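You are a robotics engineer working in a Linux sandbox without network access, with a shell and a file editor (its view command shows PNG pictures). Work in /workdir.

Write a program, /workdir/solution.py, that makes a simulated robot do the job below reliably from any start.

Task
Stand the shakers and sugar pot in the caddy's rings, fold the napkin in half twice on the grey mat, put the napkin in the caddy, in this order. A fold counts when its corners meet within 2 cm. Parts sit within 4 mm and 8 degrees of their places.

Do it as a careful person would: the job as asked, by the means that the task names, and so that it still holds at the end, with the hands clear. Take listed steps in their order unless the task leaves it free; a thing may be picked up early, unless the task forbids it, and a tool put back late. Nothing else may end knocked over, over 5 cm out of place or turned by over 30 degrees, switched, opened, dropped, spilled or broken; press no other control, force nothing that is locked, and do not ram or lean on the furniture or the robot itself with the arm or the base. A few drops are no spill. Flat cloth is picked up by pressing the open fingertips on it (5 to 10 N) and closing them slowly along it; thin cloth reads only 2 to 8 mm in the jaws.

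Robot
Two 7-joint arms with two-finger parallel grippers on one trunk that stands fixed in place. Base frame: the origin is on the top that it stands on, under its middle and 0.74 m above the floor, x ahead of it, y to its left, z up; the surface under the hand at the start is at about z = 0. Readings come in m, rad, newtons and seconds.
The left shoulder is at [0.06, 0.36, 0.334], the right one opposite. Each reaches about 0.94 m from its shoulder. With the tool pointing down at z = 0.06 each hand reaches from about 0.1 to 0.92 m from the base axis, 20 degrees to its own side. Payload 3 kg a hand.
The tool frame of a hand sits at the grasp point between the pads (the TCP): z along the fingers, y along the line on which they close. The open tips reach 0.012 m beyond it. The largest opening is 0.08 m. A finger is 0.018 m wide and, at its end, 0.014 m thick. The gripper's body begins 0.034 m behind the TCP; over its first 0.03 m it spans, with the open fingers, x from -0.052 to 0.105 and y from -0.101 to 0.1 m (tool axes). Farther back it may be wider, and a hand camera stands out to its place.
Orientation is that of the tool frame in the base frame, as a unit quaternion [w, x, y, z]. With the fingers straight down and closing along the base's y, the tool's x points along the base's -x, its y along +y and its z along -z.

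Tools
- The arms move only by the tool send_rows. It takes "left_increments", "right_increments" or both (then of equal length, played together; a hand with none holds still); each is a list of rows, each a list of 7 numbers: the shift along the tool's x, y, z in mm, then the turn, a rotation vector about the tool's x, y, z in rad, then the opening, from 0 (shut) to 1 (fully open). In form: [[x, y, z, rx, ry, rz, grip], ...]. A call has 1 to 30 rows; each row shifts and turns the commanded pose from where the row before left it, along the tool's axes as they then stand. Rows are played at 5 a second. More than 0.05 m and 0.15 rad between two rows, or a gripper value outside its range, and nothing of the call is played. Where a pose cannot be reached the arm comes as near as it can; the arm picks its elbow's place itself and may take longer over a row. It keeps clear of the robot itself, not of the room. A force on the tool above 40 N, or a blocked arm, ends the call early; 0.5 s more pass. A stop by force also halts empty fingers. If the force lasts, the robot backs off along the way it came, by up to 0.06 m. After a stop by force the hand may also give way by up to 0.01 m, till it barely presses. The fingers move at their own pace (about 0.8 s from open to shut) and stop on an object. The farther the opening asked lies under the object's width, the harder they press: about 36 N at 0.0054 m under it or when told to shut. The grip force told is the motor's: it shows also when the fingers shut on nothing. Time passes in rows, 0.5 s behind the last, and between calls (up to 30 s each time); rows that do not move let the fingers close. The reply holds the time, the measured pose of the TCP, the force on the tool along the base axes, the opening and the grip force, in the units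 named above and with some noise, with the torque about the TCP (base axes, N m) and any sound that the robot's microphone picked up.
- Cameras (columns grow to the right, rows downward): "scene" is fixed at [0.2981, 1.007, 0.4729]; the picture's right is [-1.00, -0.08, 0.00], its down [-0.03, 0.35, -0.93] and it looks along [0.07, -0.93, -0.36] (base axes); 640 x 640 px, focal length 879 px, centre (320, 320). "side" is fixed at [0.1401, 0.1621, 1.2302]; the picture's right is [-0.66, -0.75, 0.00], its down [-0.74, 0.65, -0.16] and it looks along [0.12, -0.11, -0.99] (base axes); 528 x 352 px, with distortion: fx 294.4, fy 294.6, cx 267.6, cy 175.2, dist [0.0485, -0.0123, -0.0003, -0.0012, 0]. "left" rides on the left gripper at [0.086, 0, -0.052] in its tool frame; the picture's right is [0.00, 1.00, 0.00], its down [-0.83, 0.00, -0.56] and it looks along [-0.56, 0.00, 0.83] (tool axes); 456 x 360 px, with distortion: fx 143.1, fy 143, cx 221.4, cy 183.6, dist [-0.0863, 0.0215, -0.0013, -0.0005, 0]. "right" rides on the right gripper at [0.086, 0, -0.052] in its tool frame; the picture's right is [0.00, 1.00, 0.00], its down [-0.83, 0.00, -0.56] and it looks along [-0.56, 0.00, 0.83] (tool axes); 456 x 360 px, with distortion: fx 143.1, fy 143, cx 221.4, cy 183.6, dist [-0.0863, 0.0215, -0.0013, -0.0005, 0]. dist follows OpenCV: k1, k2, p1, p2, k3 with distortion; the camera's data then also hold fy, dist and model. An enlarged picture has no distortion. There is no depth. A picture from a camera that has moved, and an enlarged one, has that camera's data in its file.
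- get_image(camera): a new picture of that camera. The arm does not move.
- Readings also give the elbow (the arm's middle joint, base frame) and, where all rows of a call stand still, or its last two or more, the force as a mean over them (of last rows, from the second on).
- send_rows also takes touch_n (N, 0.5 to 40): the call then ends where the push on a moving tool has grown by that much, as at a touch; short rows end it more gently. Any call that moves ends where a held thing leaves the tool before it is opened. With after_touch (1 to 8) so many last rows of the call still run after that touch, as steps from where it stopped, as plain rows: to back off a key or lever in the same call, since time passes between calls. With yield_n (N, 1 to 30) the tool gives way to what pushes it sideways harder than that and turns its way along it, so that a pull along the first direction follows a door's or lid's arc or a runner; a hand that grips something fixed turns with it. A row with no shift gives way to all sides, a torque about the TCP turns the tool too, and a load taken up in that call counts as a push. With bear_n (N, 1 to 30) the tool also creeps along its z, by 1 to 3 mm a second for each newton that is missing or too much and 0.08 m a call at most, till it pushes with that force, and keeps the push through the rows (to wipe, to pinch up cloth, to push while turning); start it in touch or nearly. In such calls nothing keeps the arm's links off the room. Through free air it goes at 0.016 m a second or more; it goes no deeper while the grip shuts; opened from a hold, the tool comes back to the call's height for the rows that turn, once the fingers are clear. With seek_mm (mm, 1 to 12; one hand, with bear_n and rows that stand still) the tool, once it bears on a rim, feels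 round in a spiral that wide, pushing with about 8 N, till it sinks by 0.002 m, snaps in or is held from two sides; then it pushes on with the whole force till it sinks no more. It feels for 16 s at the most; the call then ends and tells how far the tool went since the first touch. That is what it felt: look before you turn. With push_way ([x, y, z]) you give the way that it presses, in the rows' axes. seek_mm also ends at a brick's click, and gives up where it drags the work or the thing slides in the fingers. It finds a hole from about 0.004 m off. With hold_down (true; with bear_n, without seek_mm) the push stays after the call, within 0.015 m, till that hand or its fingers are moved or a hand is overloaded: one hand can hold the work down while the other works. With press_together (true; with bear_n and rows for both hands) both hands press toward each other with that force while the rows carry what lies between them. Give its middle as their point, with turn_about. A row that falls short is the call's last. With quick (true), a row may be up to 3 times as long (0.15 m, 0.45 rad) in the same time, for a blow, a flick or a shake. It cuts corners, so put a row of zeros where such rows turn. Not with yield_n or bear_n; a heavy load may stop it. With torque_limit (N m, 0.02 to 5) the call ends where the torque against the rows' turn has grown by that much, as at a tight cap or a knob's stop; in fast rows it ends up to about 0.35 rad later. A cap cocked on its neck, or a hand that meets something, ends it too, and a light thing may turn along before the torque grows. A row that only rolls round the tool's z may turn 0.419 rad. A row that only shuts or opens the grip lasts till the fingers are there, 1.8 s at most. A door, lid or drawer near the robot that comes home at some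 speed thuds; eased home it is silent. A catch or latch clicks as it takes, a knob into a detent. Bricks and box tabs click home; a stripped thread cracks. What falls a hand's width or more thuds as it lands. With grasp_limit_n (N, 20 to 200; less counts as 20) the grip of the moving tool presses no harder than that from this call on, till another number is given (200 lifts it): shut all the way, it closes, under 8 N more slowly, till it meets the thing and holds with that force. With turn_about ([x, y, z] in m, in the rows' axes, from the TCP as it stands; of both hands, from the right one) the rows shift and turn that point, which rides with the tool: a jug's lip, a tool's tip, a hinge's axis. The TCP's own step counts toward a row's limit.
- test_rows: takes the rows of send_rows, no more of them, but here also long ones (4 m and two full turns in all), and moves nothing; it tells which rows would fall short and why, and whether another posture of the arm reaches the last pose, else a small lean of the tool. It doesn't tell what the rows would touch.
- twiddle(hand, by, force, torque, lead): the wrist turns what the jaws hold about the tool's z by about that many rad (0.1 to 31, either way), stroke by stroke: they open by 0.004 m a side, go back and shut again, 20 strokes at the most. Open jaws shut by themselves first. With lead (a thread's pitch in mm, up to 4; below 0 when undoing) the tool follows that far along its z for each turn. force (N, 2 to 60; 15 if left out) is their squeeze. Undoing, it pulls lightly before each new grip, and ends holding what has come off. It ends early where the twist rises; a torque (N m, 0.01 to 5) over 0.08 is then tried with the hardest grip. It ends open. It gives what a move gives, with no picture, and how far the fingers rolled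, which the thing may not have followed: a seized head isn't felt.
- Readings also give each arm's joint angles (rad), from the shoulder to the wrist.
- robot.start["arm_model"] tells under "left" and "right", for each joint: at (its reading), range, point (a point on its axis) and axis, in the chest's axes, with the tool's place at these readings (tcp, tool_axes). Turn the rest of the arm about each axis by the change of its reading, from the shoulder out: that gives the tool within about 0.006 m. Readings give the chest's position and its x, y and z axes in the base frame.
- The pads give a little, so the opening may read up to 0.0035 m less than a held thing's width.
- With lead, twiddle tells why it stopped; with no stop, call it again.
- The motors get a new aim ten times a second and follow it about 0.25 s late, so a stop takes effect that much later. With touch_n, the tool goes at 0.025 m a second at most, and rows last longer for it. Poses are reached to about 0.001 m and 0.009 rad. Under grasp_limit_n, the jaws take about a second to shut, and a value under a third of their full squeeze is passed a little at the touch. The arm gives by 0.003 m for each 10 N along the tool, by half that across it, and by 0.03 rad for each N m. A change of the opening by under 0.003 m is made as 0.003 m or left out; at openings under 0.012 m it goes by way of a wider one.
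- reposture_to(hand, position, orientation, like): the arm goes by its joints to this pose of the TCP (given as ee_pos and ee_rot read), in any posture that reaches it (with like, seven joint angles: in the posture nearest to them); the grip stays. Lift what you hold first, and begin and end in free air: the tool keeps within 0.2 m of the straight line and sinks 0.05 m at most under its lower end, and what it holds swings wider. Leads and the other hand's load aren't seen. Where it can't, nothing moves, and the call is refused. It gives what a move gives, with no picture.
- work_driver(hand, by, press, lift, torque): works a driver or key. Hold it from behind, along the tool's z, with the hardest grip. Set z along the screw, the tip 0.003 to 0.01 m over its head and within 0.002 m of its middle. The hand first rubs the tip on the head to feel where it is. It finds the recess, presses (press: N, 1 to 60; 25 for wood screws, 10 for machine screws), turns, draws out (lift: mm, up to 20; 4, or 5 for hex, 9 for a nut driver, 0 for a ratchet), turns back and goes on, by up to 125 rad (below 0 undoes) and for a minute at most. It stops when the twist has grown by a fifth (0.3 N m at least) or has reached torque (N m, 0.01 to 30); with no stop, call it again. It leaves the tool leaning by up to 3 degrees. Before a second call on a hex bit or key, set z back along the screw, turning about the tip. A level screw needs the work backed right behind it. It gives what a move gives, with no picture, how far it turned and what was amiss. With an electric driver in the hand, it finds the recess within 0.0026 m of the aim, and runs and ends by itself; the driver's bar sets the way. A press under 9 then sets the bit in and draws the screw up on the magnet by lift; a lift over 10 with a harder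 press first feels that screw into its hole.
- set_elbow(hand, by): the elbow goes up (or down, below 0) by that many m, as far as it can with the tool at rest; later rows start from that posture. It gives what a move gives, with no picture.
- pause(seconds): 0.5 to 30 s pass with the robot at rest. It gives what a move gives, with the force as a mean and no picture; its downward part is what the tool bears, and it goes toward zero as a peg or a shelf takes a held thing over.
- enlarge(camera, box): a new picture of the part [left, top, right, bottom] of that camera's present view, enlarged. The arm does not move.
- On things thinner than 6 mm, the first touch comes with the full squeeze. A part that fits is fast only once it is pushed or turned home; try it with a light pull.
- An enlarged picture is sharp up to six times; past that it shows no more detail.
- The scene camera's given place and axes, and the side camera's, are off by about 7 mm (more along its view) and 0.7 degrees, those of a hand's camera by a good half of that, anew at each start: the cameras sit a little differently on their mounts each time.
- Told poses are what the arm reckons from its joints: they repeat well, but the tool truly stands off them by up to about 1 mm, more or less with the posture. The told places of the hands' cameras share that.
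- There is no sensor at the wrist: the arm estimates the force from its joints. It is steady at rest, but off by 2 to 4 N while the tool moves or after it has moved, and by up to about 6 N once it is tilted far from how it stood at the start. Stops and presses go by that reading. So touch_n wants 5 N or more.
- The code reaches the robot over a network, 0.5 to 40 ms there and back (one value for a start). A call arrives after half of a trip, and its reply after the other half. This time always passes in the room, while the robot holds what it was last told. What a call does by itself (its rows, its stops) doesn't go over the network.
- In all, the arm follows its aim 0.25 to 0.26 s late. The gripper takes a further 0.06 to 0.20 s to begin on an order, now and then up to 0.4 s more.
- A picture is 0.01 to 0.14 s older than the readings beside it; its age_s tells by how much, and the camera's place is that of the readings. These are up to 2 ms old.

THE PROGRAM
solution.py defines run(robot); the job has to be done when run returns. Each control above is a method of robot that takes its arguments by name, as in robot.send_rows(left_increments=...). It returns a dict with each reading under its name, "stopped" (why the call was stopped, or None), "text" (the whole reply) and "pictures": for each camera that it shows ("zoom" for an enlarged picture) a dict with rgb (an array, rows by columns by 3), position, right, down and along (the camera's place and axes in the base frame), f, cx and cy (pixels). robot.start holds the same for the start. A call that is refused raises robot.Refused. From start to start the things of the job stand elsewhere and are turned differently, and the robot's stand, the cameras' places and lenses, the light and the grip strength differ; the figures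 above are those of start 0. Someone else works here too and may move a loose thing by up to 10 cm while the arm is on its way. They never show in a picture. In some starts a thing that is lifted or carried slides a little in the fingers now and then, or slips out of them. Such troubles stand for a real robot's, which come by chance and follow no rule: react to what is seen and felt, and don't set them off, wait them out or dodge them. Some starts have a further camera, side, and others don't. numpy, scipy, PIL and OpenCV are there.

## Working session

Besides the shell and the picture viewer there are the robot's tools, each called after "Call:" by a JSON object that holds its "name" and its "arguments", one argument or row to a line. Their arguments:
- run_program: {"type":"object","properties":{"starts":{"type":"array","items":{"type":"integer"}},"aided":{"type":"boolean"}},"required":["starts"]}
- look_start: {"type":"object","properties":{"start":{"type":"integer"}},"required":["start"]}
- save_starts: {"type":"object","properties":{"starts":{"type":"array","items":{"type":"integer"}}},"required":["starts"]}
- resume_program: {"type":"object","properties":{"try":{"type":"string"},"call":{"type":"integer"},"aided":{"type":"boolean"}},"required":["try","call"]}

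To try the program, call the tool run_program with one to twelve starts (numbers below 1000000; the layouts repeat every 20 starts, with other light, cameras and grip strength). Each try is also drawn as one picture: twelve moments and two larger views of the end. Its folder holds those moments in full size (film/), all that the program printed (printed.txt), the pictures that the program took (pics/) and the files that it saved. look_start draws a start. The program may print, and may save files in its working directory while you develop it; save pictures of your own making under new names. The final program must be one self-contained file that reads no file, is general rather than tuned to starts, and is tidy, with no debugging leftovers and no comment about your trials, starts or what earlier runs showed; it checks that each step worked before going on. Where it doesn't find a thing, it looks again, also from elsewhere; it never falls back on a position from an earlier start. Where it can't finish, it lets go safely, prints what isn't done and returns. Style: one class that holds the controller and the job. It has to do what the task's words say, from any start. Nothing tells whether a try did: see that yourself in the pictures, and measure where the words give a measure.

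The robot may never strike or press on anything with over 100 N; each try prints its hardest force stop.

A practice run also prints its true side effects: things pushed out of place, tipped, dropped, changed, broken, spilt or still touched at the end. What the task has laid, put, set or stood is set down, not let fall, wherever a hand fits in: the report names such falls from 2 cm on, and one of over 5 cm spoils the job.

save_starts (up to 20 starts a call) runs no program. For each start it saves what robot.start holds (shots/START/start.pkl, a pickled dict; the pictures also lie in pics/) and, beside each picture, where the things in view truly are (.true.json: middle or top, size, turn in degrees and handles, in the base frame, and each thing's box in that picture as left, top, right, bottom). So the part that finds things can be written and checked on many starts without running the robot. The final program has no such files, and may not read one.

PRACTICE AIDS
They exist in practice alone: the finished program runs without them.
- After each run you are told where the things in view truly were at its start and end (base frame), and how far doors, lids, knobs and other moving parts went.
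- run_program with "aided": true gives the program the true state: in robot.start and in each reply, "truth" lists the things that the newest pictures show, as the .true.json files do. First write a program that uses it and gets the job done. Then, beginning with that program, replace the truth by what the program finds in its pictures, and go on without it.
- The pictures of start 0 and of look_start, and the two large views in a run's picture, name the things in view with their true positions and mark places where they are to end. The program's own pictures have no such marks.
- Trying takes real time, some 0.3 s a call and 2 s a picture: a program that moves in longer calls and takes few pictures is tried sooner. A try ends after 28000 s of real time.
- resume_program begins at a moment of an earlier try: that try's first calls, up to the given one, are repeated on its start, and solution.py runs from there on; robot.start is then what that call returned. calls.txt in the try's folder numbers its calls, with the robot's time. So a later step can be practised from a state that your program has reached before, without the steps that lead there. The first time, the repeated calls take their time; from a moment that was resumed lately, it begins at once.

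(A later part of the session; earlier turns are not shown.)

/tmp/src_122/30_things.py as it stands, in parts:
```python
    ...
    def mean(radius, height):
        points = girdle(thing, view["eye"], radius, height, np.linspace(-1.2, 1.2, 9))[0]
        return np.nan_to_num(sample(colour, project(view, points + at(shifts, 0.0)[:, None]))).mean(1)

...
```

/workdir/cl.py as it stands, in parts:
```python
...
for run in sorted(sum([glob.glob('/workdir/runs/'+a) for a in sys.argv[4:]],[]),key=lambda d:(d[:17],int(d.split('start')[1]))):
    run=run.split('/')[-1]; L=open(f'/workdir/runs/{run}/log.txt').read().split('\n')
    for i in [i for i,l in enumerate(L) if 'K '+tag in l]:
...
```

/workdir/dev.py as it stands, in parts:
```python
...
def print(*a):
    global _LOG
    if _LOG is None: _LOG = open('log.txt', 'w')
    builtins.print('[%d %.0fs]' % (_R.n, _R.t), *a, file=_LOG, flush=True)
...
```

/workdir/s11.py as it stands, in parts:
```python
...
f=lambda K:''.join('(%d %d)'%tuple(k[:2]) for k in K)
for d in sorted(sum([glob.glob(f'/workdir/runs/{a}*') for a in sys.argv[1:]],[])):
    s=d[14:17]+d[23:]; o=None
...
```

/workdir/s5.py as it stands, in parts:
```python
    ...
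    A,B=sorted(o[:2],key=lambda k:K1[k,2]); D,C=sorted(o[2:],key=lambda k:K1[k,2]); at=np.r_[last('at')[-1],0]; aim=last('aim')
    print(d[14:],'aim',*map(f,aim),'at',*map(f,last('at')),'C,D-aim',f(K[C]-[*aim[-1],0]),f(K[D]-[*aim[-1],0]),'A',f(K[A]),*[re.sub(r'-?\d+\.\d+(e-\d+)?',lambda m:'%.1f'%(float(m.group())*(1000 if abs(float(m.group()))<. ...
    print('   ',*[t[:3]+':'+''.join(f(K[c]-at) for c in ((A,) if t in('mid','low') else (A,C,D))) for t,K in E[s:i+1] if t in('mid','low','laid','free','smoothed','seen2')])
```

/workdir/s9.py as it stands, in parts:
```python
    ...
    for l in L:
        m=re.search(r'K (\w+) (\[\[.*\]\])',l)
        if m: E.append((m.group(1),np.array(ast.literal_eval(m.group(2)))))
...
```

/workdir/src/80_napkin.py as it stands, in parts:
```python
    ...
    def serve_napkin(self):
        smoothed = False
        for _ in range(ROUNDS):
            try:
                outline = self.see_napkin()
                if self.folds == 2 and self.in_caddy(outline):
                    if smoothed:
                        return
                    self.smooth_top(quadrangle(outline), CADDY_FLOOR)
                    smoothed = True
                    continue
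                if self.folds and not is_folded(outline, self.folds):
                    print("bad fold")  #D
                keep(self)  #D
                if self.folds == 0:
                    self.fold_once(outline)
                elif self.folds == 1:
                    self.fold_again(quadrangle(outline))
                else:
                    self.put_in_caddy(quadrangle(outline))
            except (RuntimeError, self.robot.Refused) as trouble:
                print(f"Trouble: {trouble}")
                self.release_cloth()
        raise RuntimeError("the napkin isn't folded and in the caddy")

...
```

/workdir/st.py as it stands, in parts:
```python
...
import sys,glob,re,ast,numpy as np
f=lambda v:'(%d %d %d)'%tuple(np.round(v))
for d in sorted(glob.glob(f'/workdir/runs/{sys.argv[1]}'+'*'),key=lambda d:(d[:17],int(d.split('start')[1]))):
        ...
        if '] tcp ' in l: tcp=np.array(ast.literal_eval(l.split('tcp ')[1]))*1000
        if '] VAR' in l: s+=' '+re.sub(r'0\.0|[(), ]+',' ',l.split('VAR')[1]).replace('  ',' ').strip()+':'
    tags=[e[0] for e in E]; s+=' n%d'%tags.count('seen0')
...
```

Call:
{"name": "run_program", "arguments": {
  "starts": [0,2,3,4,5,6,7,8,9,10,11,13],
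  "aided": true
}}

```text
start 0: the program ran to its end; ended at 233 s after 110 calls; force stops 0; side effects: none; picture: runs/124_start0/film.png
truly, at the start (base frame, m): shaker middle [0.137, 0.21, 0.037], turned 102.0 degrees; shaker middle [0.464, 0.287, 0.037], turned 108.0 degrees; sugar pot middle [0.249, 0.316, 0.037], turned 91.0 degrees; napkin middle [0.276, 0.108, 0.014], its own corners [[0.219, 0.187, 0.001], [0.19, 0.031, 0.001], [0.351, 0.022, 0.001], [0.353, 0.205, 0.001]], 30% lying open; grey mat top [0.4, -0.285, 0.0], turned 90.0 degrees; caddy top [0.575, 0.125, 0.005], turned 90.0 degrees; caddy middle [0.544, 0.125, 0.013], turned 90.0 degrees
truly, at the end (base frame, m): shaker middle [0.137, 0.21, 0.037], turned 102.0 degrees; shaker middle [0.464, 0.287, 0.037], turned 108.0 degrees; sugar pot middle [0.249, 0.316, 0.037], turned 91.0 degrees; napkin middle [0.496, -0.228, 0.004], its own corners [[0.424, -0.314, 0.001], [0.425, -0.309, 0.002], [0.421, -0.323, 0.003], [0.437, -0.319, 0.009]], 28% lying open; grey mat top [0.4, -0.285, 0.0], turned 90.0 degrees; caddy top [0.575, 0.125, 0.005], turned 90.0 degrees; pink t-shirt middle [0.287, -0.716, 0.033], its own corners (two of the hem, then the upper outer ends) [[0.271, -0.763, 0.001], [0.274, -0.698, 0.001], [0.27, -0.63, 0.001], [0.326, -0.78, 0.001]], the middle of its top edge [0.284, -0.672, 0.04], 18% lying open; folded purple t-shirt middle [0.541, -0.694, 0.052], turned -90.0 degrees; folded purple t-shirt middle [0.547, -0.7, 0.031], turned -89.0 degrees; folded purple t-shirt middle [0.55, -0.695, 0.01], turned -91.0 degrees; caddy middle [0.544, 0.125, 0.013], turned 90.0 degrees
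EXC RuntimeError: an arm fell short of its aim

start 2: the program ran to its end; ended at 318 s after 142 calls; force stops 0; side effects: none; picture: runs/124_start2/film.png
truly, at the start (base frame, m): shaker middle [0.093, 0.122, 0.037], turned 121.0 degrees; shaker middle [0.362, 0.236, 0.037], turned 91.0 degrees; sugar pot middle [0.284, 0.255, 0.037], turned 125.0 degrees; napkin middle [0.276, 0.108, 0.014], its own corners [[0.219, 0.187, 0.001], [0.19, 0.031, 0.001], [0.351, 0.022, 0.001], [0.353, 0.205, 0.001]], 30% lying open; grey mat top [0.4, -0.285, 0.0], turned 90.0 degrees; caddy top [0.575, 0.125, 0.005], turned 90.0 degrees; caddy middle [0.544, 0.125, 0.013], turned 90.0 degrees
truly, at the end (base frame, m): shaker middle [0.093, 0.122, 0.037], turned 121.0 degrees; shaker middle [0.362, 0.236, 0.037], turned 91.0 degrees; sugar pot middle [0.284, 0.255, 0.037], turned 125.0 degrees; napkin middle [0.568, 0.105, 0.01], its own corners [[0.502, 0.014, 0.016], [0.508, 0.018, 0.013], [0.486, 0.016, 0.01], [0.503, 0.021, 0.015]], 27% lying open; grey mat top [0.4, -0.285, 0.0], turned 90.0 degrees; caddy top [0.575, 0.125, 0.005], turned 90.0 degrees; caddy middle [0.544, 0.125, 0.013], turned 90.0 degrees

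start 3: the program ran to its end; ended at 319 s after 144 calls; force stops 0; side effects: none; picture: runs/124_start3/film.png
truly, at the start (base frame, m): shaker middle [0.132, 0.166, 0.037], turned 78.0 degrees; shaker middle [0.346, 0.255, 0.037], turned 122.0 degrees; sugar pot middle [0.369, 0.358, 0.037], turned 122.0 degrees; napkin middle [0.276, 0.108, 0.014], its own corners [[0.219, 0.187, 0.001], [0.19, 0.031, 0.001], [0.351, 0.022, 0.001], [0.353, 0.205, 0.001]], 30% lying open; grey mat top [0.4, -0.285, 0.0], turned 90.0 degrees; caddy top [0.575, 0.125, 0.005], turned 90.0 degrees; caddy middle [0.544, 0.125, 0.013], turned 90.0 degrees
truly, at the end (base frame, m): shaker middle [0.132, 0.166, 0.037], turned 78.0 degrees; shaker middle [0.346, 0.255, 0.037], turned 122.0 degrees; sugar pot middle [0.369, 0.358, 0.037], turned 122.0 degrees; napkin middle [0.578, 0.113, 0.009], its own corners [[0.509, 0.017, 0.007], [0.509, 0.028, 0.007], [0.51, 0.016, 0.011], [0.527, 0.015, 0.008]], 27% lying open; grey mat top [0.4, -0.285, 0.0], turned 90.0 degrees; caddy top [0.575, 0.125, 0.005], turned 90.0 degrees; caddy middle [0.544, 0.125, 0.013], turned 90.0 degrees

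start 4: the program ran to its end; ended at 320 s after 143 calls; force stops 0; side effects: none; picture: runs/124_start4/film.png
truly, at the start (base frame, m): shaker middle [0.144, 0.21, 0.037], turned 123.0 degrees; shaker middle [0.272, 0.238, 0.037], turned 83.0 degrees; sugar pot middle [0.324, 0.335, 0.037], turned 128.0 degrees; napkin middle [0.276, 0.108, 0.014], its own corners [[0.219, 0.187, 0.001], [0.19, 0.031, 0.001], [0.351, 0.022, 0.001], [0.353, 0.205, 0.001]], 30% lying open; grey mat top [0.4, -0.285, 0.0], turned 90.0 degrees; caddy top [0.575, 0.125, 0.005], turned 90.0 degrees; caddy middle [0.544, 0.125, 0.013], turned 90.0 degrees
truly, at the end (base frame, m): shaker middle [0.144, 0.21, 0.037], turned 123.0 degrees; shaker middle [0.272, 0.238, 0.037], turned 83.0 degrees; sugar pot middle [0.324, 0.335, 0.037], turned 128.0 degrees; napkin middle [0.57, 0.113, 0.01], its own corners [[0.491, 0.029, 0.006], [0.492, 0.037, 0.007], [0.491, 0.029, 0.007], [0.508, 0.026, 0.009]], 24% lying open; grey mat top [0.4, -0.285, 0.0], turned 90.0 degrees; caddy top [0.575, 0.125, 0.005], turned 90.0 degrees; caddy middle [0.544, 0.125, 0.013], turned 90.0 degrees

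start 5: the program ran to its end; ended at 308 s after 143 calls; force stops 0; side effects: none; picture: runs/124_start5/film.png
truly, at the start (base frame, m): shaker middle [0.239, 0.242, 0.037], turned 112.0 degrees; shaker middle [0.349, 0.246, 0.037], turned 105.0 degrees; sugar pot middle [0.331, 0.344, 0.037], turned 70.0 degrees; napkin middle [0.276, 0.108, 0.014], its own corners [[0.219, 0.187, 0.001], [0.19, 0.031, 0.001], [0.351, 0.022, 0.001], [0.353, 0.205, 0.001]], 30% lying open; grey mat top [0.4, -0.285, 0.0], turned 90.0 degrees; caddy top [0.575, 0.125, 0.005], turned 90.0 degrees; caddy middle [0.544, 0.125, 0.013], turned 90.0 degrees
truly, at the end (base frame, m): shaker middle [0.239, 0.242, 0.037], turned 112.0 degrees; shaker middle [0.349, 0.246, 0.037], turned 105.0 degrees; sugar pot middle [0.331, 0.344, 0.037], turned 70.0 degrees; napkin middle [0.57, 0.114, 0.01], its own corners [[0.491, 0.028, 0.007], [0.494, 0.035, 0.007], [0.495, 0.022, 0.008], [0.512, 0.021, 0.007]], 26% lying open; grey mat top [0.4, -0.285, 0.0], turned 90.0 degrees; caddy top [0.575, 0.125, 0.005], turned 90.0 degrees; caddy middle [0.544, 0.125, 0.013], turned 90.0 degrees

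start 6: the program ran to its end; ended at 296 s after 135 calls; force stops 0; side effects: none; picture: runs/124_start6/film.png
truly, at the start (base frame, m): shaker middle [0.125, 0.162, 0.037], turned 93.0 degrees; shaker middle [0.314, 0.233, 0.037], turned 103.0 degrees; sugar pot middle [0.402, 0.348, 0.037], turned 111.0 degrees; napkin middle [0.276, 0.108, 0.014], its own corners [[0.219, 0.187, 0.001], [0.19, 0.031, 0.001], [0.351, 0.022, 0.001], [0.353, 0.205, 0.001]], 30% lying open; grey mat top [0.4, -0.285, 0.0], turned 90.0 degrees; caddy top [0.575, 0.125, 0.005], turned 90.0 degrees; caddy middle [0.544, 0.125, 0.013], turned 90.0 degrees
truly, at the end (base frame, m): shaker middle [0.125, 0.162, 0.037], turned 93.0 degrees; shaker middle [0.314, 0.233, 0.037], turned 103.0 degrees; sugar pot middle [0.402, 0.348, 0.037], turned 111.0 degrees; napkin middle [0.574, 0.115, 0.01], its own corners [[0.502, 0.019, 0.009], [0.499, 0.03, 0.008], [0.5, 0.024, 0.013], [0.509, 0.032, 0.015]], 26% lying open; grey mat top [0.4, -0.285, 0.0], turned 90.0 degrees; caddy top [0.575, 0.125, 0.005], turned 90.0 degrees; caddy middle [0.544, 0.125, 0.013], turned 90.0 degrees

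start 7: the program ran to its end; ended at 321 s after 144 calls; force stops 0; side effects: none; picture: runs/124_start7/film.png
truly, at the start (base frame, m): shaker middle [0.125, 0.198, 0.037], turned 65.0 degrees; shaker middle [0.417, 0.291, 0.037], turned 123.0 degrees; sugar pot middle [0.284, 0.267, 0.037], turned 100.0 degrees; napkin middle [0.276, 0.108, 0.014], its own corners [[0.219, 0.187, 0.001], [0.19, 0.031, 0.001], [0.351, 0.022, 0.001], [0.353, 0.205, 0.001]], 30% lying open; grey mat top [0.4, -0.285, 0.0], turned 90.0 degrees; caddy top [0.575, 0.125, 0.005], turned 90.0 degrees; caddy middle [0.544, 0.125, 0.013], turned 90.0 degrees
truly, at the end (base frame, m): shaker middle [0.125, 0.198, 0.037], turned 65.0 degrees; shaker middle [0.417, 0.291, 0.037], turned 123.0 degrees; sugar pot middle [0.284, 0.267, 0.037], turned 100.0 degrees; napkin middle [0.576, 0.111, 0.01], its own corners [[0.519, 0.014, 0.018], [0.519, 0.019, 0.01], [0.497, 0.024, 0.006], [0.503, 0.029, 0.013]], 26% lying open; grey mat top [0.4, -0.285, 0.0], turned 90.0 degrees; caddy top [0.575, 0.125, 0.005], turned 90.0 degrees; caddy middle [0.544, 0.125, 0.013], turned 90.0 degrees

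start 8: the program ran to its end; ended at 319 s after 145 calls; force stops 0; side effects: none; picture: runs/124_start8/film.png
truly, at the start (base frame, m): shaker middle [0.129, 0.158, 0.037], turned 82.0 degrees; shaker middle [0.294, 0.255, 0.037], turned 126.0 degrees; sugar pot middle [0.411, 0.356, 0.037], turned 107.0 degrees; napkin middle [0.276, 0.108, 0.014], its own corners [[0.219, 0.187, 0.001], [0.19, 0.031, 0.001], [0.351, 0.022, 0.001], [0.353, 0.205, 0.001]], 30% lying open; grey mat top [0.4, -0.285, 0.0], turned 90.0 degrees; caddy top [0.575, 0.125, 0.005], turned 90.0 degrees; caddy middle [0.544, 0.125, 0.013], turned 90.0 degrees
truly, at the end (base frame, m): shaker middle [0.129, 0.158, 0.037], turned 82.0 degrees; shaker middle [0.294, 0.255, 0.037], turned 126.0 degrees; sugar pot middle [0.411, 0.356, 0.037], turned 107.0 degrees; napkin middle [0.577, 0.107, 0.009], its own corners [[0.507, 0.014, 0.018], [0.508, 0.021, 0.009], [0.508, 0.016, 0.017], [0.52, 0.019, 0.015]], 26% lying open; grey mat top [0.4, -0.285, 0.0], turned 90.0 degrees; caddy top [0.575, 0.125, 0.005], turned 90.0 degrees; caddy middle [0.544, 0.125, 0.013], turned 90.0 degrees

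start 9: the program ran to its end; ended at 319 s after 145 calls; force stops 0; side effects: none; picture: runs/124_start9/film.png
truly, at the start (base frame, m): shaker middle [0.17, 0.244, 0.037], turned 77.0 degrees; shaker middle [0.234, 0.257, 0.037], turned 87.0 degrees; sugar pot middle [0.266, 0.326, 0.037], turned 115.0 degrees; napkin middle [0.276, 0.108, 0.014], its own corners [[0.219, 0.187, 0.001], [0.19, 0.031, 0.001], [0.351, 0.022, 0.001], [0.353, 0.205, 0.001]], 30% lying open; grey mat top [0.4, -0.285, 0.0], turned 90.0 degrees; caddy top [0.575, 0.125, 0.005], turned 90.0 degrees; caddy middle [0.544, 0.125, 0.013], turned 90.0 degrees
truly, at the end (base frame, m): shaker middle [0.17, 0.244, 0.037], turned 77.0 degrees; shaker middle [0.234, 0.257, 0.037], turned 87.0 degrees; sugar pot middle [0.266, 0.326, 0.037], turned 115.0 degrees; napkin middle [0.573, 0.118, 0.01], its own corners [[0.502, 0.023, 0.009], [0.504, 0.032, 0.008], [0.504, 0.027, 0.011], [0.519, 0.024, 0.019]], 25% lying open; grey mat top [0.4, -0.285, 0.0], turned 90.0 degrees; caddy top [0.575, 0.125, 0.005], turned 90.0 degrees; caddy middle [0.544, 0.125, 0.013], turned 90.0 degrees

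start 10: the program ran to its end; ended at 313 s after 142 calls; force stops 0; side effects: none; picture: runs/124_start10/film.png
truly, at the start (base frame, m): shaker middle [0.123, 0.161, 0.037], turned 78.0 degrees; shaker middle [0.363, 0.246, 0.037], turned 99.0 degrees; sugar pot middle [0.377, 0.341, 0.037], turned 104.0 degrees; napkin middle [0.276, 0.108, 0.014], its own corners [[0.219, 0.187, 0.001], [0.19, 0.031, 0.001], [0.351, 0.022, 0.001], [0.353, 0.205, 0.001]], 30% lying open; grey mat top [0.4, -0.285, 0.0], turned 90.0 degrees; caddy top [0.575, 0.125, 0.005], turned 90.0 degrees; caddy middle [0.544, 0.125, 0.013], turned 90.0 degrees
truly, at the end (base frame, m): shaker middle [0.123, 0.161, 0.037], turned 78.0 degrees; shaker middle [0.363, 0.246, 0.037], turned 99.0 degrees; sugar pot middle [0.377, 0.341, 0.037], turned 104.0 degrees; napkin middle [0.577, 0.114, 0.011], its own corners [[0.515, 0.014, 0.02], [0.515, 0.024, 0.007], [0.514, 0.022, 0.018], [0.527, 0.025, 0.018]], 25% lying open; grey mat top [0.4, -0.285, 0.0], turned 90.0 degrees; caddy top [0.575, 0.125, 0.005], turned 90.0 degrees; caddy middle [0.544, 0.125, 0.013], turned 90.0 degrees

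start 11: the program ran to its end; ended at 313 s after 143 calls; force stops 0; side effects: none; picture: runs/124_start11/film.png
truly, at the start (base frame, m): shaker middle [0.244, 0.311, 0.037], turned 69.0 degrees; shaker middle [0.311, 0.247, 0.037], turned 105.0 degrees; sugar pot middle [0.321, 0.332, 0.037], turned 118.0 degrees; napkin middle [0.276, 0.108, 0.014], its own corners [[0.219, 0.187, 0.001], [0.19, 0.031, 0.001], [0.351, 0.022, 0.001], [0.353, 0.205, 0.001]], 30% lying open; grey mat top [0.4, -0.285, 0.0], turned 90.0 degrees; caddy top [0.575, 0.125, 0.005], turned 90.0 degrees; caddy middle [0.544, 0.125, 0.013], turned 90.0 degrees
truly, at the end (base frame, m): shaker middle [0.244, 0.311, 0.037], turned 69.0 degrees; shaker middle [0.311, 0.247, 0.037], turned 105.0 degrees; sugar pot middle [0.321, 0.332, 0.037], turned 118.0 degrees; napkin middle [0.579, 0.118, 0.009], its own corners [[0.506, 0.024, 0.008], [0.508, 0.034, 0.007], [0.512, 0.024, 0.009], [0.528, 0.021, 0.01]], 26% lying open; grey mat top [0.4, -0.285, 0.0], turned 90.0 degrees; caddy top [0.575, 0.125, 0.005], turned 90.0 degrees; caddy middle [0.544, 0.125, 0.013], turned 90.0 degrees

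start 13: the program ran to its end; ended at 287 s after 133 calls; force stops 0; side effects: none; picture: runs/124_start13/film.png
truly, at the start (base frame, m): shaker middle [0.132, 0.218, 0.037], turned 95.0 degrees; shaker middle [0.311, 0.205, 0.037], turned 75.0 degrees; sugar pot middle [0.24, 0.234, 0.037], turned 127.0 degrees; napkin middle [0.226, 0.058, 0.014], its own corners [[0.169, 0.137, 0.001], [0.14, -0.019, 0.001], [0.301, -0.028, 0.001], [0.303, 0.155, 0.001]], 30% lying open; grey mat top [0.35, -0.335, 0.0], turned 90.0 degrees; caddy top [0.525, 0.075, 0.005], turned 90.0 degrees; caddy middle [0.494, 0.075, 0.013], turned 90.0 degrees
truly, at the end (base frame, m): shaker middle [0.132, 0.218, 0.037], turned 95.0 degrees; shaker middle [0.311, 0.205, 0.037], turned 75.0 degrees; sugar pot middle [0.24, 0.234, 0.037], turned 127.0 degrees; napkin middle [0.446, -0.28, 0.004], its own corners [[0.277, -0.401, 0.004], [0.588, -0.396, 0.014], [0.618, -0.132, 0.001], [0.277, -0.137, 0.001]], 82% lying open; grey mat top [0.35, -0.335, 0.0], turned 90.0 degrees; caddy top [0.525, 0.075, 0.005], turned 90.0 degrees; folded purple t-shirt middle [0.491, -0.744, 0.052], turned -90.0 degrees; folded purple t-shirt middle [0.497, -0.75, 0.031], turned -89.0 degrees; pink t-shirt middle [0.237, -0.766, 0.033], its own corners (two of the hem, then the upper outer ends) [[0.221, -0.813, 0.001], [0.224, -0.748, 0.001], [0.22, -0.68, 0.001], [0.276, -0.83, 0.001]], the middle of its top edge [0.234, -0.722, 0.04], 18% lying open; folded purple t-shirt middle [0.5, -0.746, 0.01], turned -91.0 degrees; caddy middle [0.494, 0.075, 0.013], turned 90.0 degrees
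EXC RuntimeError: an arm fell short of its aim
```

```bash
cd /workdir; cat > s12.py <<'EOF'
# s12.py runs: spread and B,C,D - A at every stage after fold 2
import sys,glob,re,ast,numpy as np
f=lambda v:'(%d %d %d)'%tuple(np.round(v))
for d in sorted(sum([glob.glob(f'/workdir/runs/{a}*') for a in sys.argv[1:] if a[0]!='-'],[]),key=lambda d:(d[:17],int(d.split('start')[1]))):
    L=open(d+'/log.txt').read().split('\n'); E=[]; s=d[23:]; tcp=None
    for l in L:
        m=re.search(r'K (\w+) (\[\[.*\]\])',l)
        if m: E.append((m.group(1),np.array(ast.literal_eval(m.group(2))),tcp))
        elif '] tcp ' in l: tcp=np.array(ast.literal_eval(l.split('tcp ')[1]))*1000
        elif '] VAR' in l: s+=' '+re.sub(r'0\.0|[(), ]+',' ',l.split('VAR')[1]).replace('  ',' ').strip()+':'
        elif 'w pinch' in l: E.append(('w',ast.literal_eval(l.split('pinch ')[1]),0))
        elif 'Trouble' in l: E.append(('T',0,0))
    tags=[e[0] for e in E]; s+=' n%d'%tags.count('seen0')
    if 'seen1' in tags:
        i=len(tags)-1-tags[::-1].index('seen1'); h=max(j for j in range(i) if tags[j]=='held'); K,T=E[h][1:]
        B=np.argmin(np.linalg.norm(K-T[0],axis=1)); C=np.argmin(np.linalg.norm(K-T[1],axis=1)); A,D=sorted(set(range(4))-{B,C},key=lambda j:E[i][1][j,0])[:2]
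        K=E[i][1]; s+=' F1 %d,%d'%(np.linalg.norm(K[B]-K[A]),np.linalg.norm(K[C]-K[D])); on=False
        for t,K,T in E[i+1:]:
            on=on or t=='seen2'
            if t=='T': s+=' T'
            if not on or t=='T': continue
            if t=='w': s+=' w%d'%(K[0]*1e4); continue
            sp=np.linalg.norm(K[:,None]-K,axis=2).max()
            if t=='seen2': s+=' |'+(''.join(f(K[j]-K[A]) for j in (B,C,D)) if '-s' not in sys.argv else '')+' %d'%sp
            elif '-i' in sys.argv: s+=' %s%d'%(t[0],sp)
    tr=[l.split('Trouble:')[1][:60] for l in L if 'Trouble' in l]
    print(s,*(['T%d'%len(tr),tr[-1]] if tr else []))
EOF
python3 s12.py 124 -i
```

```text
0 n4 F1 4,9 |(1 5 1)(-5 -7 3)(12 -3 9) 18 i17
2 n4 F1 5,6 |(5 5 1)(-8 3 0)(8 5 4) 16 i17 i15 |(6 5 1)(-9 4 0)(6 6 4) 15 w43 h18 l18 |(5 4 -3)(-10 2 -5)(7 8 -2) 18 i18 i22 |(6 4 -3)(-16 2 -6)(1 7 -1) 22
3 n4 F1 5,9 |(0 7 1)(-2 -7 7)(14 -5 3) 18 i18 T i18 |(-1 7 1)(0 -7 8)(18 -8 2) 24 w61 h25 l31 |(-1 9 0)(0 -4 4)(19 -4 1) 23 i20 i22 |(0 11 0)(1 -1 4)(18 -2 1) 22 T1  an arm fell short of its aim
4 n4 F1 5,8 |(3 5 1)(-1 -2 1)(15 2 11) 19 i14 T i17 |(3 5 1)(0 -2 1)(18 -2 11) 21 w31 h21 l23 |(2 8 1)(0 -1 1)(21 -1 9) 22 i15 i18 |(1 8 1)(0 0 1)(17 -3 3) 19 T1  an arm fell short of its aim
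5 n4 F1 5,7 |(4 5 1)(2 -7 5)(19 -3 12) 22 i24 T i23 |(4 5 1)(2 -7 5)(19 -4 13) 23 w34 h22 l28 |(3 7 0)(4 -6 1)(27 -7 1) 27 i19 i23 |(3 7 0)(4 -6 1)(21 -7 0) 22 T1  an arm fell short of its aim
6 n3 F1 7,10 |(0 9 0)(3 -1 6)(13 7 11) 18 i13 i14 |(0 9 -1)(3 -1 5)(14 5 10) 18 w39 h21 l17 |(-3 10 -4)(-3 4 2)(14 10 6) 19 i14 i17 |(-3 11 -1)(-2 5 4)(7 13 6) 15
7 n4 F1 5,12 |(0 7 1)(-13 6 7)(5 10 13) 19 i16 i18 |(0 6 1)(-16 6 6)(-1 8 12) 18 w86 h20 l17 |(1 6 -7)(-14 7 -7)(1 12 -2) 17 i26 i26 |(0 5 -8)(-22 10 -12)(-16 15 -5) 26
8 n4 F1 5,8 |(2 6 1)(2 -3 5)(13 1 3) 13 i13 i15 |(2 6 1)(3 -4 5)(15 -3 3) 15 w51 h19 l27 |(1 7 -8)(1 2 -1)(29 6 -3) 29 i15 i18 |(1 7 -9)(1 2 -1)(13 5 -3) 14
9 n4 F1 7,7 |(4 6 1)(1 1 6)(13 0 5) 13 i13 i21 |(4 6 1)(3 1 7)(20 -3 12) 23 w28 h23 l19 |(2 9 0)(1 4 3)(18 0 1) 18 i18 i22 |(2 9 -1)(2 4 2)(17 1 10) 20
10 n4 F1 8,10 |(1 10 -1)(-5 7 8)(16 7 13) 21 i22 T i23 |(1 11 -1)(-3 9 8)(17 9 13) 23 w33 h23 l31 |(0 10 -12)(-2 8 -2)(28 14 0) 31 i15 i15 |(0 10 -13)(-1 8 -2)(12 11 -2) 16 T1  an arm fell short of its aim
11 n4 F1 5,9 |(2 7 1)(0 -1 6)(14 -1 10) 17 i20 T i22 |(3 8 1)(3 0 6)(20 -2 9) 22 w33 h22 l23 |(2 10 0)(4 0 2)(21 -3 2) 23 i21 i26 |(2 10 -1)(6 0 1)(22 -3 2) 24 T1  an arm fell short of its aim
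13 n8
```

```bash
cd /workdir; cat > s13.py <<'EOF'
# s13.py runs: C-D through fold 2
import sys,glob,re,ast,numpy as np
f=lambda v:'(%d %d %d)'%tuple(np.round(v))
for d in sorted(sum([glob.glob(f'/workdir/runs/{a}*') for a in sys.argv[1:] if a[0]!='-'],[]),key=lambda d:(d[:17],int(d.split('start')[1]))):
    L=open(d+'/log.txt').read().split('\n'); E=[]; s=d[14:17]+' '+d[23:]; tcp=None
    for l in L:
        m=re.search(r'K (\w+) (\[\[.*\]\])',l)
        if m: E.append((m.group(1),np.array(ast.literal_eval(m.group(2))),tcp))
        elif '] tcp ' in l: tcp=np.array(ast.literal_eval(l.split('tcp ')[1]))*1000
        elif '] VAR' in l: s+=' '+re.sub(r'0\.0|[(), ]+',' ',l.split('VAR')[1]).replace('  ',' ').strip()+':'
    tags=[e[0] for e in E]
    if 'seen1' in tags:
        i=len(tags)-1-tags[::-1].index('seen1'); h=max(j for j in range(i) if tags[j]=='held'); K,T=E[h][1:]
        B=np.argmin(np.linalg.norm(K-T[0],axis=1)); C=np.argmin(np.linalg.norm(K-T[1],axis=1)); A,D=sorted(set(range(4))-{B,C},key=lambda j:E[i][1][j,0])[:2]
        for t,K,T in E[i:]:
            if t=='aimed': continue
            s+=' '+t[0]+f(K[C]-K[D])
            if t=='held': s+=' C'+f(K[C]-T[1])
            if t in('laid','seen2'): s+=' C'+f(K[C]-K[A])
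            if t=='seen2': break
        print(s)
EOF
python3 s13.py 123 124
```

```text
123 0 s(-1 -8 6) h(3 -11 7) C(8 -38 -9) m(1 -11 6) l(2 -11 7) C(35 4 13) s(-6 -6 0) C(-4 -2 5)
123 2 s(2 -4 5) h(-14 6 23) C(-6 -16 15) m(-21 11 19) l(-18 8 21) C(23 19 36) s(-22 2 -9) C(-17 -2 0)
123 3 s(-3 -12 6) h(2 -13 10) C(6 -37 -4) m(-1 -14 8) l(-1 -15 11) C(35 2 18) s(-13 -8 -13) C(-4 -2 1)
123 4 s(0 -7 6) h(1 -9 5) C(7 -36 -9) m(2 -9 7) l(2 -10 7) C(37 0 16) s(-9 -7 -6) C(-2 -5 6)
123 5 s(0 -9 6) h(2 -11 6) C(8 -38 -8) m(0 -12 6) l(-1 -13 4) C(43 -13 11) s(-13 -3 4) C(-6 -12 7)
123 6 s(0 -9 7) h(1 -12 6) C(8 -39 -8) m(0 -11 5) l(-1 -12 6) C(40 -5 16) s(-14 0 7) C(-11 -8 9)
123 7 s(-4 -10 7) h(4 -12 8) C(9 -36 -6) m(2 -13 7) l(3 -12 11) C(41 4 17) s(-7 -12 -9) C(-9 -3 3)
123 8 s(0 -9 6) h(0 -11 7) C(8 -38 -6) m(-2 -11 4) l(1 -11 8) C(37 1 17) s(-14 2 5) C(-1 -6 7)
123 9 s(0 -9 6) h(0 -11 5) C(8 -40 -7) m(0 -11 5) l(2 -10 11) C(43 -4 19) s(-17 -4 0) C(-13 -11 3)
123 10 s(1 -12 7) h(2 -13 13) C(8 -32 -3) m(-1 -14 11) l(-1 -14 7) C(43 -3 13) s(-19 -4 -9) C(-10 -2 5)
123 11 s(0 -9 8) h(0 -12 6) C(7 -41 -6) m(-2 -13 5) l(-1 -12 9) C(38 -2 19) s(-15 -3 0) C(-16 -7 3)
124 0 s(3 -7 6) h(9 -8 10) C(13 -31 3) m(2 -13 8) l(10 -7 9) C(53 7 26) s(-17 -4 -6) C(-5 -7 3)
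124 2 s(2 -4 4) h(7 6 12) C(7 -19 5) m(7 6 13) l(4 0 12) C(49 14 29) s(-16 -2 -4) C(-8 3 0)
124 3 s(0 -7 7) h(2 -10 6) C(10 -38 -6) m(0 -11 6) l(-1 -11 7) C(50 0 15) s(-16 -2 4) C(-2 -7 7)
124 4 s(2 -6 5) h(7 -9 10) C(14 -32 0) m(5 -11 8) l(7 -7 11) C(55 7 20) s(-16 -4 -10) C(-1 -2 1)
124 5 s(1 -6 5) h(3 -8 7) C(11 -36 -7) m(1 -8 6) l(4 -6 9) C(60 2 16) s(-17 -4 -7) C(2 -7 5)
124 6 s(-1 -9 6) h(0 -12 6) C(9 -38 -8) m(-1 -13 7) l(1 -12 9) C(42 3 12) s(-10 -8 -5) C(3 -1 6)
124 7 s(0 -11 5) h(5 -9 14) C(12 -26 -2) m(4 -9 14) l(3 -10 8) C(46 8 12) s(-18 -4 -6) C(-13 6 7)
124 8 s(0 -7 5) h(1 -8 7) C(10 -36 -7) m(1 -8 5) l(3 -8 7) C(46 3 14) s(-11 -4 2) C(2 -3 5)
124 9 s(0 -5 5) h(2 -7 7) C(11 -37 -7) m(1 -7 7) l(2 -7 6) C(47 7 11) s(-12 1 1) C(1 1 6)
124 10 s(3 -3 10) h(7 -4 2) C(8 -24 -2) m(7 -3 1) l(6 -4 1) C(48 13 12) s(-21 0 -5) C(-5 7 8)
124 11 s(1 -7 7) h(3 -8 9) C(11 -36 -5) m(0 -8 5) l(0 -9 5) C(40 4 9) s(-14 0 -4) C(0 -1 6)
```

```bash
cd /workdir; python3 st.py 124 | cut -c1-60; grep -a "K seen2\|K seen1" runs/124_start5/log.txt runs/123_start2/log.txt runs/123_start0/log.txt | cut -c1-190; grep -a "open \|Trouble\|w free" runs/124_start13/log.txt | cut -c1-230 | sed 's/np.float64//g' | head
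```

```text
0 n4 F1(2 4 1)(3 -7 6) |(1 5 1)(-5 -7 3)(12 -3 9) 18
2 n4 F1(5 2 0)(2 -4 4) |(5 5 1)(-8 3 0)(8 5 4) 16 |(6 5 1)(-
3 n4 F1(2 5 0)(0 -7 7) |(0 7 1)(-2 -7 7)(14 -5 3) 18 |(-1 7 
4 n4 F1(4 3 0)(2 -6 5) |(3 5 1)(-1 -2 1)(15 2 11) 19 |(3 5 1
5 n4 F1(4 3 0)(1 -6 5) |(4 5 1)(2 -7 5)(19 -3 12) 22 |(4 5 1
6 n3 F1(1 6 -4)(-1 -9 6) |(0 9 0)(3 -1 6)(13 7 11) 18 |(0 9 
7 n4 F1(1 5 -1)(0 -11 5) |(0 7 1)(-13 6 7)(5 10 13) 19 |(0 6
8 n4 F1(4 4 -1)(0 -7 5) |(2 6 1)(2 -3 5)(13 1 3) 13 |(2 6 1)
9 n4 F1(6 4 -2)(0 -5 5) |(4 6 1)(1 1 6)(13 0 5) 13 |(4 6 1)(
10 n4 F1(1 7 -5)(3 -3 10) |(1 10 -1)(-5 7 8)(16 7 13) 21 |(1
11 n4 F1(4 3 -2)(1 -7 7) |(2 7 1)(0 -1 6)(14 -1 10) 17 |(3 8
13 n8
runs/124_start5/log.txt:[81 162s] K seen1 [[249, -312, 9], [253, -309, 9], [581, -274, 13], [580, -268, 8]] open 0.51 top 0.019 gaps [5, 8, 334, 330, 334, 330]
runs/124_start5/log.txt:[103 210s] K seen2 [[409, -301, 1], [413, -296, 2], [411, -308, 6], [428, -304, 13]] open 0.28 top 0.026 gaps [6, 19, 23, 13, 9, 20]
runs/124_start5/log.txt:[116 240s] K seen2 [[411, -302, 1], [415, -297, 2], [413, -309, 6], [430, -306, 14]] open 0.28 top 0.026 gaps [6, 19, 23, 13, 9, 21]
runs/124_start5/log.txt:[131 277s] K seen2 [[491, 28, 8], [494, 35, 8], [495, 22, 9], [518, 21, 9]] open 0.25 top 0.038 gaps [8, 23, 28, 13, 7, 28]
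runs/124_start5/log.txt:[143 308s] K seen2 [[491, 28, 7], [494, 35, 7], [495, 22, 8], [512, 21, 7]] open 0.26 top 0.037 gaps [8, 17, 22, 13, 7, 23]
runs/123_start2/log.txt:[80 165s] K seen1 [[248, -303, 10], [255, -301, 10], [581, -271, 14], [579, -267, 9]] open 0.51 top 0.019 gaps [7, 7, 333, 327, 335, 326]
runs/123_start2/log.txt:[102 217s] K seen2 [[419, -293, 1], [424, -289, 2], [402, -295, 1], [424, -297, 10]] open 0.28 top 0.021 gaps [6, 24, 11, 23, 17, 11]
runs/123_start0/log.txt:[81 169s] K seen1 [[247, -304, 11], [249, -300, 9], [577, -277, 14], [578, -269, 8]] open 0.51 top 0.02 gaps [5, 10, 333, 329, 331, 330]
runs/123_start0/log.txt:[103 217s] K seen2 [[424, -296, 1], [425, -290, 2], [420, -298, 6], [426, -292, 6]] open 0.27 top 0.027 gaps [6, 8, 7, 10, 7, 5]
[21 36s] K seen0 [[169, 137, 1], [140, -19, 1], [301, -28, 1], [303, 155, 1]] open 0.3 top 0.043 gaps [159, 183, 135, 161, 211, 238]
[21 36s] open 0.29 False [([118, 132], (0.53)), ([141, -17], (0.57)), ([331, -21], (0.56)), ([324, 92], (0.24)), ([302, 153], (0.77))]
[28 51s] K seen0 [[226, -181, 2], [267, -485, 1], [528, -487, 1], [548, -173, 1]] open 0.84 top 0.027 gaps [307, 315, 322, 261, 430, 420]
[28 51s] open 0.82 False [([268, -483], (0.79)), ([564, -477], (0.85)), ([547, -172], (0.84)), ([225, -179], (0.78))]
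[36 70s] K seen0 [[239, -200, 2], [285, -511, 1], [545, -500, 1], [565, -165, 1]] open 0.87 top 0.021 gaps [314, 336, 328, 260, 429, 445]
[36 70s] open 0.86 False [([284, -509], (0.69)), ([580, -492], (0.78)), ([564, -166], (0.8)), ([237, -198], (0.66))]
[46 92s] K laid [[303, -113, 1], [639, -173, 1], [606, -338, 2], [270, -349, 4]] open 0.69 top 0.023 gaps [341, 336, 238, 168, 377, 409]
[52 108s] K seen0 [[312, -117, 1], [646, -191, 1], [609, -386, 1], [282, -326, 2]] open 0.73 top 0.027 gaps [342, 332, 211, 198, 401, 388]
[52 108s] open 0.72 False [([288, -382], (0.75)), ([608, -432], (0.43)), ([644, -192], (0.85)), ([311, -118], (0.81))]
[62 129s] K laid [[271, -350, 4], [611, -350, 4], [607, -83, 1], [272, -98, 1]] open 0.85 top 0.018 gaps [340, 335, 252, 267, 429, 422]
```

```bash
cd /workdir; cat > /tmp/dg.py <<'EOF'
import glob,re,ast,numpy as np,collections
R=collections.defaultdict(list)
for f in glob.glob('/workdir/runs/*/log.txt'):
    for l in open(f,errors='ignore'):
        m=re.search(r'K (\w+) (\[\[.*\]\]) open ([\d.]+)',l)
        if not m: continue
        K=np.array(ast.literal_eval(m.group(2)),float)
        d=lambda i,j:np.linalg.norm(K[i]-K[j])
        S=[d(0,1),d(1,2),d(2,3),d(3,0)]
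        if min(S)>305 and min(d(0,2),d(1,3))>420:
            c=K[:,:2]-K[:,:2].mean(0); nr=int(np.argmin(c.sum(1))); nl=int(np.argmin(c[:,0]-c[:,1]))
            R[(m.group(1),nr,nl)].append(S+[d(0,2),d(1,3)])
for k,v in sorted(R.items()):
    v=np.array(v); print(k,len(v),v.mean(0).round(),v.std(0).round(),v.max(0).round())
EOF
python3 /tmp/dg.py; grep -a "K " runs/124_start4/log.txt | cut -c1-170 | sed -n 4,14p
```

```text
('3', 0, 3) 2 [338. 328. 332. 327. 478. 458.] [0. 0. 4. 1. 1. 4.] [338. 328. 336. 328. 479. 462.]
('4', 2, 3) 1 [325. 330. 322. 316. 476. 436.] [0. 0. 0. 0. 0. 0.] [325. 330. 322. 316. 476. 436.]
('aimed', 0, 1) 243 [330. 332. 328. 335. 477. 460.] [2. 2. 3. 4. 3. 3.] [336. 337. 335. 339. 481. 465.]
('aimed', 0, 3) 5 [337. 320. 324. 323. 471. 451.] [ 2.  2. 11.  4.  7.  6.] [339. 322. 340. 328. 478. 457.]
('aimed', 1, 0) 5 [327. 335. 329. 336. 477. 462.] [1. 2. 4. 2. 2. 2.] [329. 338. 334. 339. 479. 464.]
('aimed', 1, 2) 3 [334. 322. 321. 324. 468. 451.] [4. 4. 8. 9. 8. 6.] [339. 326. 332. 334. 478. 460.]
('aimed', 2, 1) 2 [335. 328. 323. 322. 479. 444.] [ 3.  5. 10. 11.  1. 12.] [338. 333. 333. 333. 480. 456.]
('end', 0, 1) 1 [327. 337. 313. 338. 477. 453.] [0. 0. 0. 0. 0. 0.] [327. 337. 313. 338. 477. 453.]
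('free', 0, 1) 171 [321. 331. 320. 335. 470. 455.] [3. 2. 5. 7. 5. 5.] [334. 337. 339. 341. 478. 466.]
('free', 0, 3) 6 [335. 314. 326. 319. 468. 447.] [ 5.  4. 11.  5.  7.  4.] [340. 321. 341. 326. 475. 450.]
('free', 1, 0) 5 [320. 335. 326. 335. 474. 456.] [3. 2. 4. 3. 2. 2.] [324. 338. 331. 338. 477. 458.]
('free', 1, 2) 2 [332. 317. 334. 329. 473. 453.] [1. 6. 2. 8. 2. 3.] [333. 322. 335. 336. 475. 456.]
('free', 2, 1) 1 [331. 322. 332. 335. 477. 457.] [0. 0. 0. 0. 0. 0.] [331. 322. 332. 335. 477. 457.]
('free', 3, 0) 1 [334. 309. 336. 316. 471. 444.] [0. 0. 0. 0. 0. 0.] [334. 309. 336. 316. 471. 444.]
('hang', 0, 0) 1 [341. 310. 315. 307. 457. 443.] [0. 0. 0. 0. 0. 0.] [341. 310. 315. 307. 457. 443.]
('hang', 3, 0) 2 [340. 309. 324. 305. 456. 448.] [2. 2. 0. 0. 1. 1.] [342. 310. 324. 305. 458. 449.]
('held', 0, 1) 164 [312. 313. 311. 336. 459. 440.] [3. 3. 3. 3. 3. 2.] [322. 325. 319. 339. 467. 446.]
('held', 0, 3) 1 [336. 306. 309. 306. 453. 436.] [0. 0. 0. 0. 0. 0.] [336. 306. 309. 306. 453. 436.]
('laid', 0, 1) 93 [308. 332. 307. 339. 464. 446.] [2. 2. 2. 7. 3. 4.] [324. 337. 323. 347. 475. 451.]
('laid', 0, 3) 1 [331. 306. 330. 306. 463. 436.] [0. 0. 0. 0. 0. 0.] [331. 306. 330. 306. 463. 436.]
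('laid', 1, 0) 2 [307. 333. 309. 336. 461. 447.] [1. 0. 0. 0. 1. 0.] [308. 334. 309. 336. 462. 448.]
('seen0', 0, 1) 279 [330. 332. 327. 334. 477. 459.] [3. 3. 4. 5. 4. 4.] [341. 338. 336. 339. 481. 466.]
('seen0', 0, 3) 6 [336. 320. 326. 324. 472. 451.] [ 3.  2. 10.  4.  6.  5.] [339. 322. 340. 328. 478. 457.]
('seen0', 1, 0) 11 [329. 335. 327. 332. 477. 457.] [4. 2. 7. 7. 2. 9.] [334. 338. 335. 339. 481. 465.]
('seen0', 1, 2) 6 [332. 324. 324. 323. 473. 448.] [5. 5. 9. 9. 8. 8.] [339. 330. 336. 334. 479. 460.]
('seen0', 2, 1) 3 [336. 330. 326. 327. 480. 451.] [ 4.  5.  9. 11.  3. 14.] [340. 335. 333. 336. 484. 466.]
('seen0', 3, 0) 1 [334. 313. 337. 319. 474. 447.] [0. 0. 0. 0. 0. 0.] [334. 313. 337. 319. 474. 447.]
('smoothed', 0, 1) 158 [330. 332. 328. 335. 477. 460.] [2. 2. 3. 4. 3. 4.] [336. 337. 335. 339. 481. 466.]
('smoothed', 0, 3) 6 [336. 320. 326. 324. 472. 451.] [ 3.  2. 10.  4.  6.  5.] [339. 322. 340. 328. 478. 457.]
('smoothed', 1, 0) 4 [326. 337. 322. 331. 476. 454.] [ 3.  2.  8.  8.  2. 12.] [329. 338. 328. 339. 480. 462.]
('smoothed', 1, 2) 3 [329. 322. 333. 330. 476. 452.] [5. 5. 2. 3. 3. 8.] [334. 329. 336. 335. 479. 460.]
('smoothed', 2, 1) 1 [331. 323. 333. 333. 477. 456.] [0. 0. 0. 0. 0. 0.] [331. 323. 333. 333. 477. 456.]
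('smoothed', 3, 0) 1 [334. 313. 337. 319. 474. 447.] [0. 0. 0. 0. 0. 0.] [334. 313. 337. 319. 474. 447.]
[46 89s] K laid [[269, -350, 4], [289, -43, 1], [620, -44, 1], [614, -351, 6]] open 0.92 top 0.018 gaps [308, 307, 345, 331, 466, 448]
[52 105s] K seen0 [[271, -373, 10], [289, -43, 1], [621, -44, 1], [608, -374, 13]] open 0.96 top 0.014 gaps [331, 330, 337, 332, 480, 460]
[57 110s] K aimed [[271, -373, 10], [289, -43, 1], [621, -44, 1], [608, -374, 13]] open 0.96 top 0.014 gaps [331, 330, 337, 332, 480, 460]
[60 116s] K held [[271, -374, 10], [298, -62, 11], [611, -61, 13], [608, -374, 13]] open 0.9 top 0.026 gaps [313, 313, 337, 313, 462, 440]
[63 119s] K mid [[242, -281, 10], [265, -76, 107], [582, -81, 105], [580, -273, 13]] open 0.6 top 0.122 gaps [228, 213, 338, 317, 406, 383]
[66 124s] K laid [[241, -311, 10], [252, -261, 6], [571, -236, 5], [578, -271, 12]] open 0.47 top 0.022 gaps [51, 36, 339, 320, 338, 326]
[81 170s] K seen1 [[245, -311, 8], [249, -308, 8], [578, -275, 13], [576, -269, 8]] open 0.51 top 0.021 gaps [5, 8, 334, 331, 335, 329]
[85 175s] K aimed [[245, -311, 8], [249, -308, 8], [578, -275, 13], [576, -269, 8]] open 0.51 top 0.021 gaps [5, 8, 334, 331, 335, 329]
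[88 182s] K held [[245, -311, 8], [249, -307, 8], [555, -274, 28], [548, -265, 18]] open 0.47 top 0.036 gaps [6, 15, 307, 308, 313, 302]
[90 186s] K mid [[416, -298, 8], [420, -295, 8], [573, -276, 127], [568, -265, 119]] open 0.29 top 0.138 gaps [5, 14, 191, 195, 198, 187]
[93 192s] K laid [[413, -302, 6], [416, -297, 7], [468, -295, 26], [461, -288, 15]] open 0.26 top 0.033 gaps [6, 15, 51, 55, 59, 47]
```

```bash
cd /workdir; cat > /tmp/ad.py <<'EOF'
import sys,glob,re,ast,numpy as np
for d in sorted(sum([glob.glob(f'/workdir/runs/{a}') for a in sys.argv[1:]],[])):
    s=d[14:]; on=False
    for l in open(d+'/log.txt',errors='ignore'):
        m=re.search(r'K (\w+) (\[\[.*\]\])',l)
        if 'w free' in l: s+=' '+re.sub(r'np.float64|array|[\[\]\(\),.]',' ',l.split(']',2)[2]).split('\n')[0].replace('  ',' ').replace('  ',' ')[:14]
        if m:
            K=np.array(ast.literal_eval(m.group(2))); t=m.group(1)
            if t=='mid': on=True
            if on: s+=' %s A%d,%d D%d,%d'%(t[0],*K[0,:2],*K[3,:2])
            if t=='seen1': break
    print(s)
EOF
python3 /tmp/ad.py '124_start[2-5]' '123_start[2-5]' '104_start[2-4]'; grep -a "pic\|w free" runs/124_start4/log.txt | sed -n 13,19p | cut -c1-150
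```

```text
104_start2   247 -285  0    585 -276  0  m A246,-279 D583,-272 l A245,-296 D581,-268 f A245,-297 D581,-270 s A246,-293 D581,-268 s A248,-293 D582,-266
104_start3   249 -289  0    588 -275  0  m A245,-279 D584,-270 l A244,-304 D581,-266 f A244,-304 D581,-268 s A245,-301 D581,-266 s A248,-300 D580,-264
104_start4   242 -288  0    577 -277  0  m A241,-282 D576,-272 l A239,-295 D574,-272 f A240,-295 D576,-271 s A242,-293 D577,-268 s A244,-292 D576,-267
123_start2   245 -285  0    585 -277  0  m A244,-277 D583,-272 l A242,-302 D579,-272 s A248,-303 D579,-267
123_start3   248 -287  0    586 -278  0  m A244,-278 D583,-271 l A242,-304 D579,-272 s A245,-302 D579,-271
123_start4   249 -290  0    585 -279  0  m A247,-281 D584,-274 l A246,-306 D581,-273 s A249,-307 D581,-271
123_start5   248 -288  0    582 -278  0  m A245,-280 D580,-272 l A243,-305 D576,-270 s A247,-307 D577,-270
124_start2   246 -284  0    585 -274  0  m A245,-278 D583,-271 l A243,-306 D580,-268 s A247,-306 D579,-266
124_start3   248 -289  0    587 -279  0  m A244,-281 D582,-271 l A244,-314 D579,-271 s A248,-314 D579,-269
124_start4   245 -288  0    581 -279  0  m A242,-281 D580,-273 l A241,-311 D578,-271 s A245,-311 D576,-269
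124_start5   248 -287  0    585 -277  0  m A245,-280 D583,-270 l A244,-310 D580,-269 s A249,-312 D580,-268
[56 110s]    pic left aim look
[57 110s]    pic right aim look
[62 119s]    pic left corners_near look
[62 119s] w free left [ 252. -255.] [(array([ 245., -288.]), np.float64(0.91))]
[63 119s]    pic right corners_near look
[63 119s] w free right [ 587. -255.] [(array([ 581., -279.]), np.float64(0.7))]
[81 170s]    pic right look_from_above look
```

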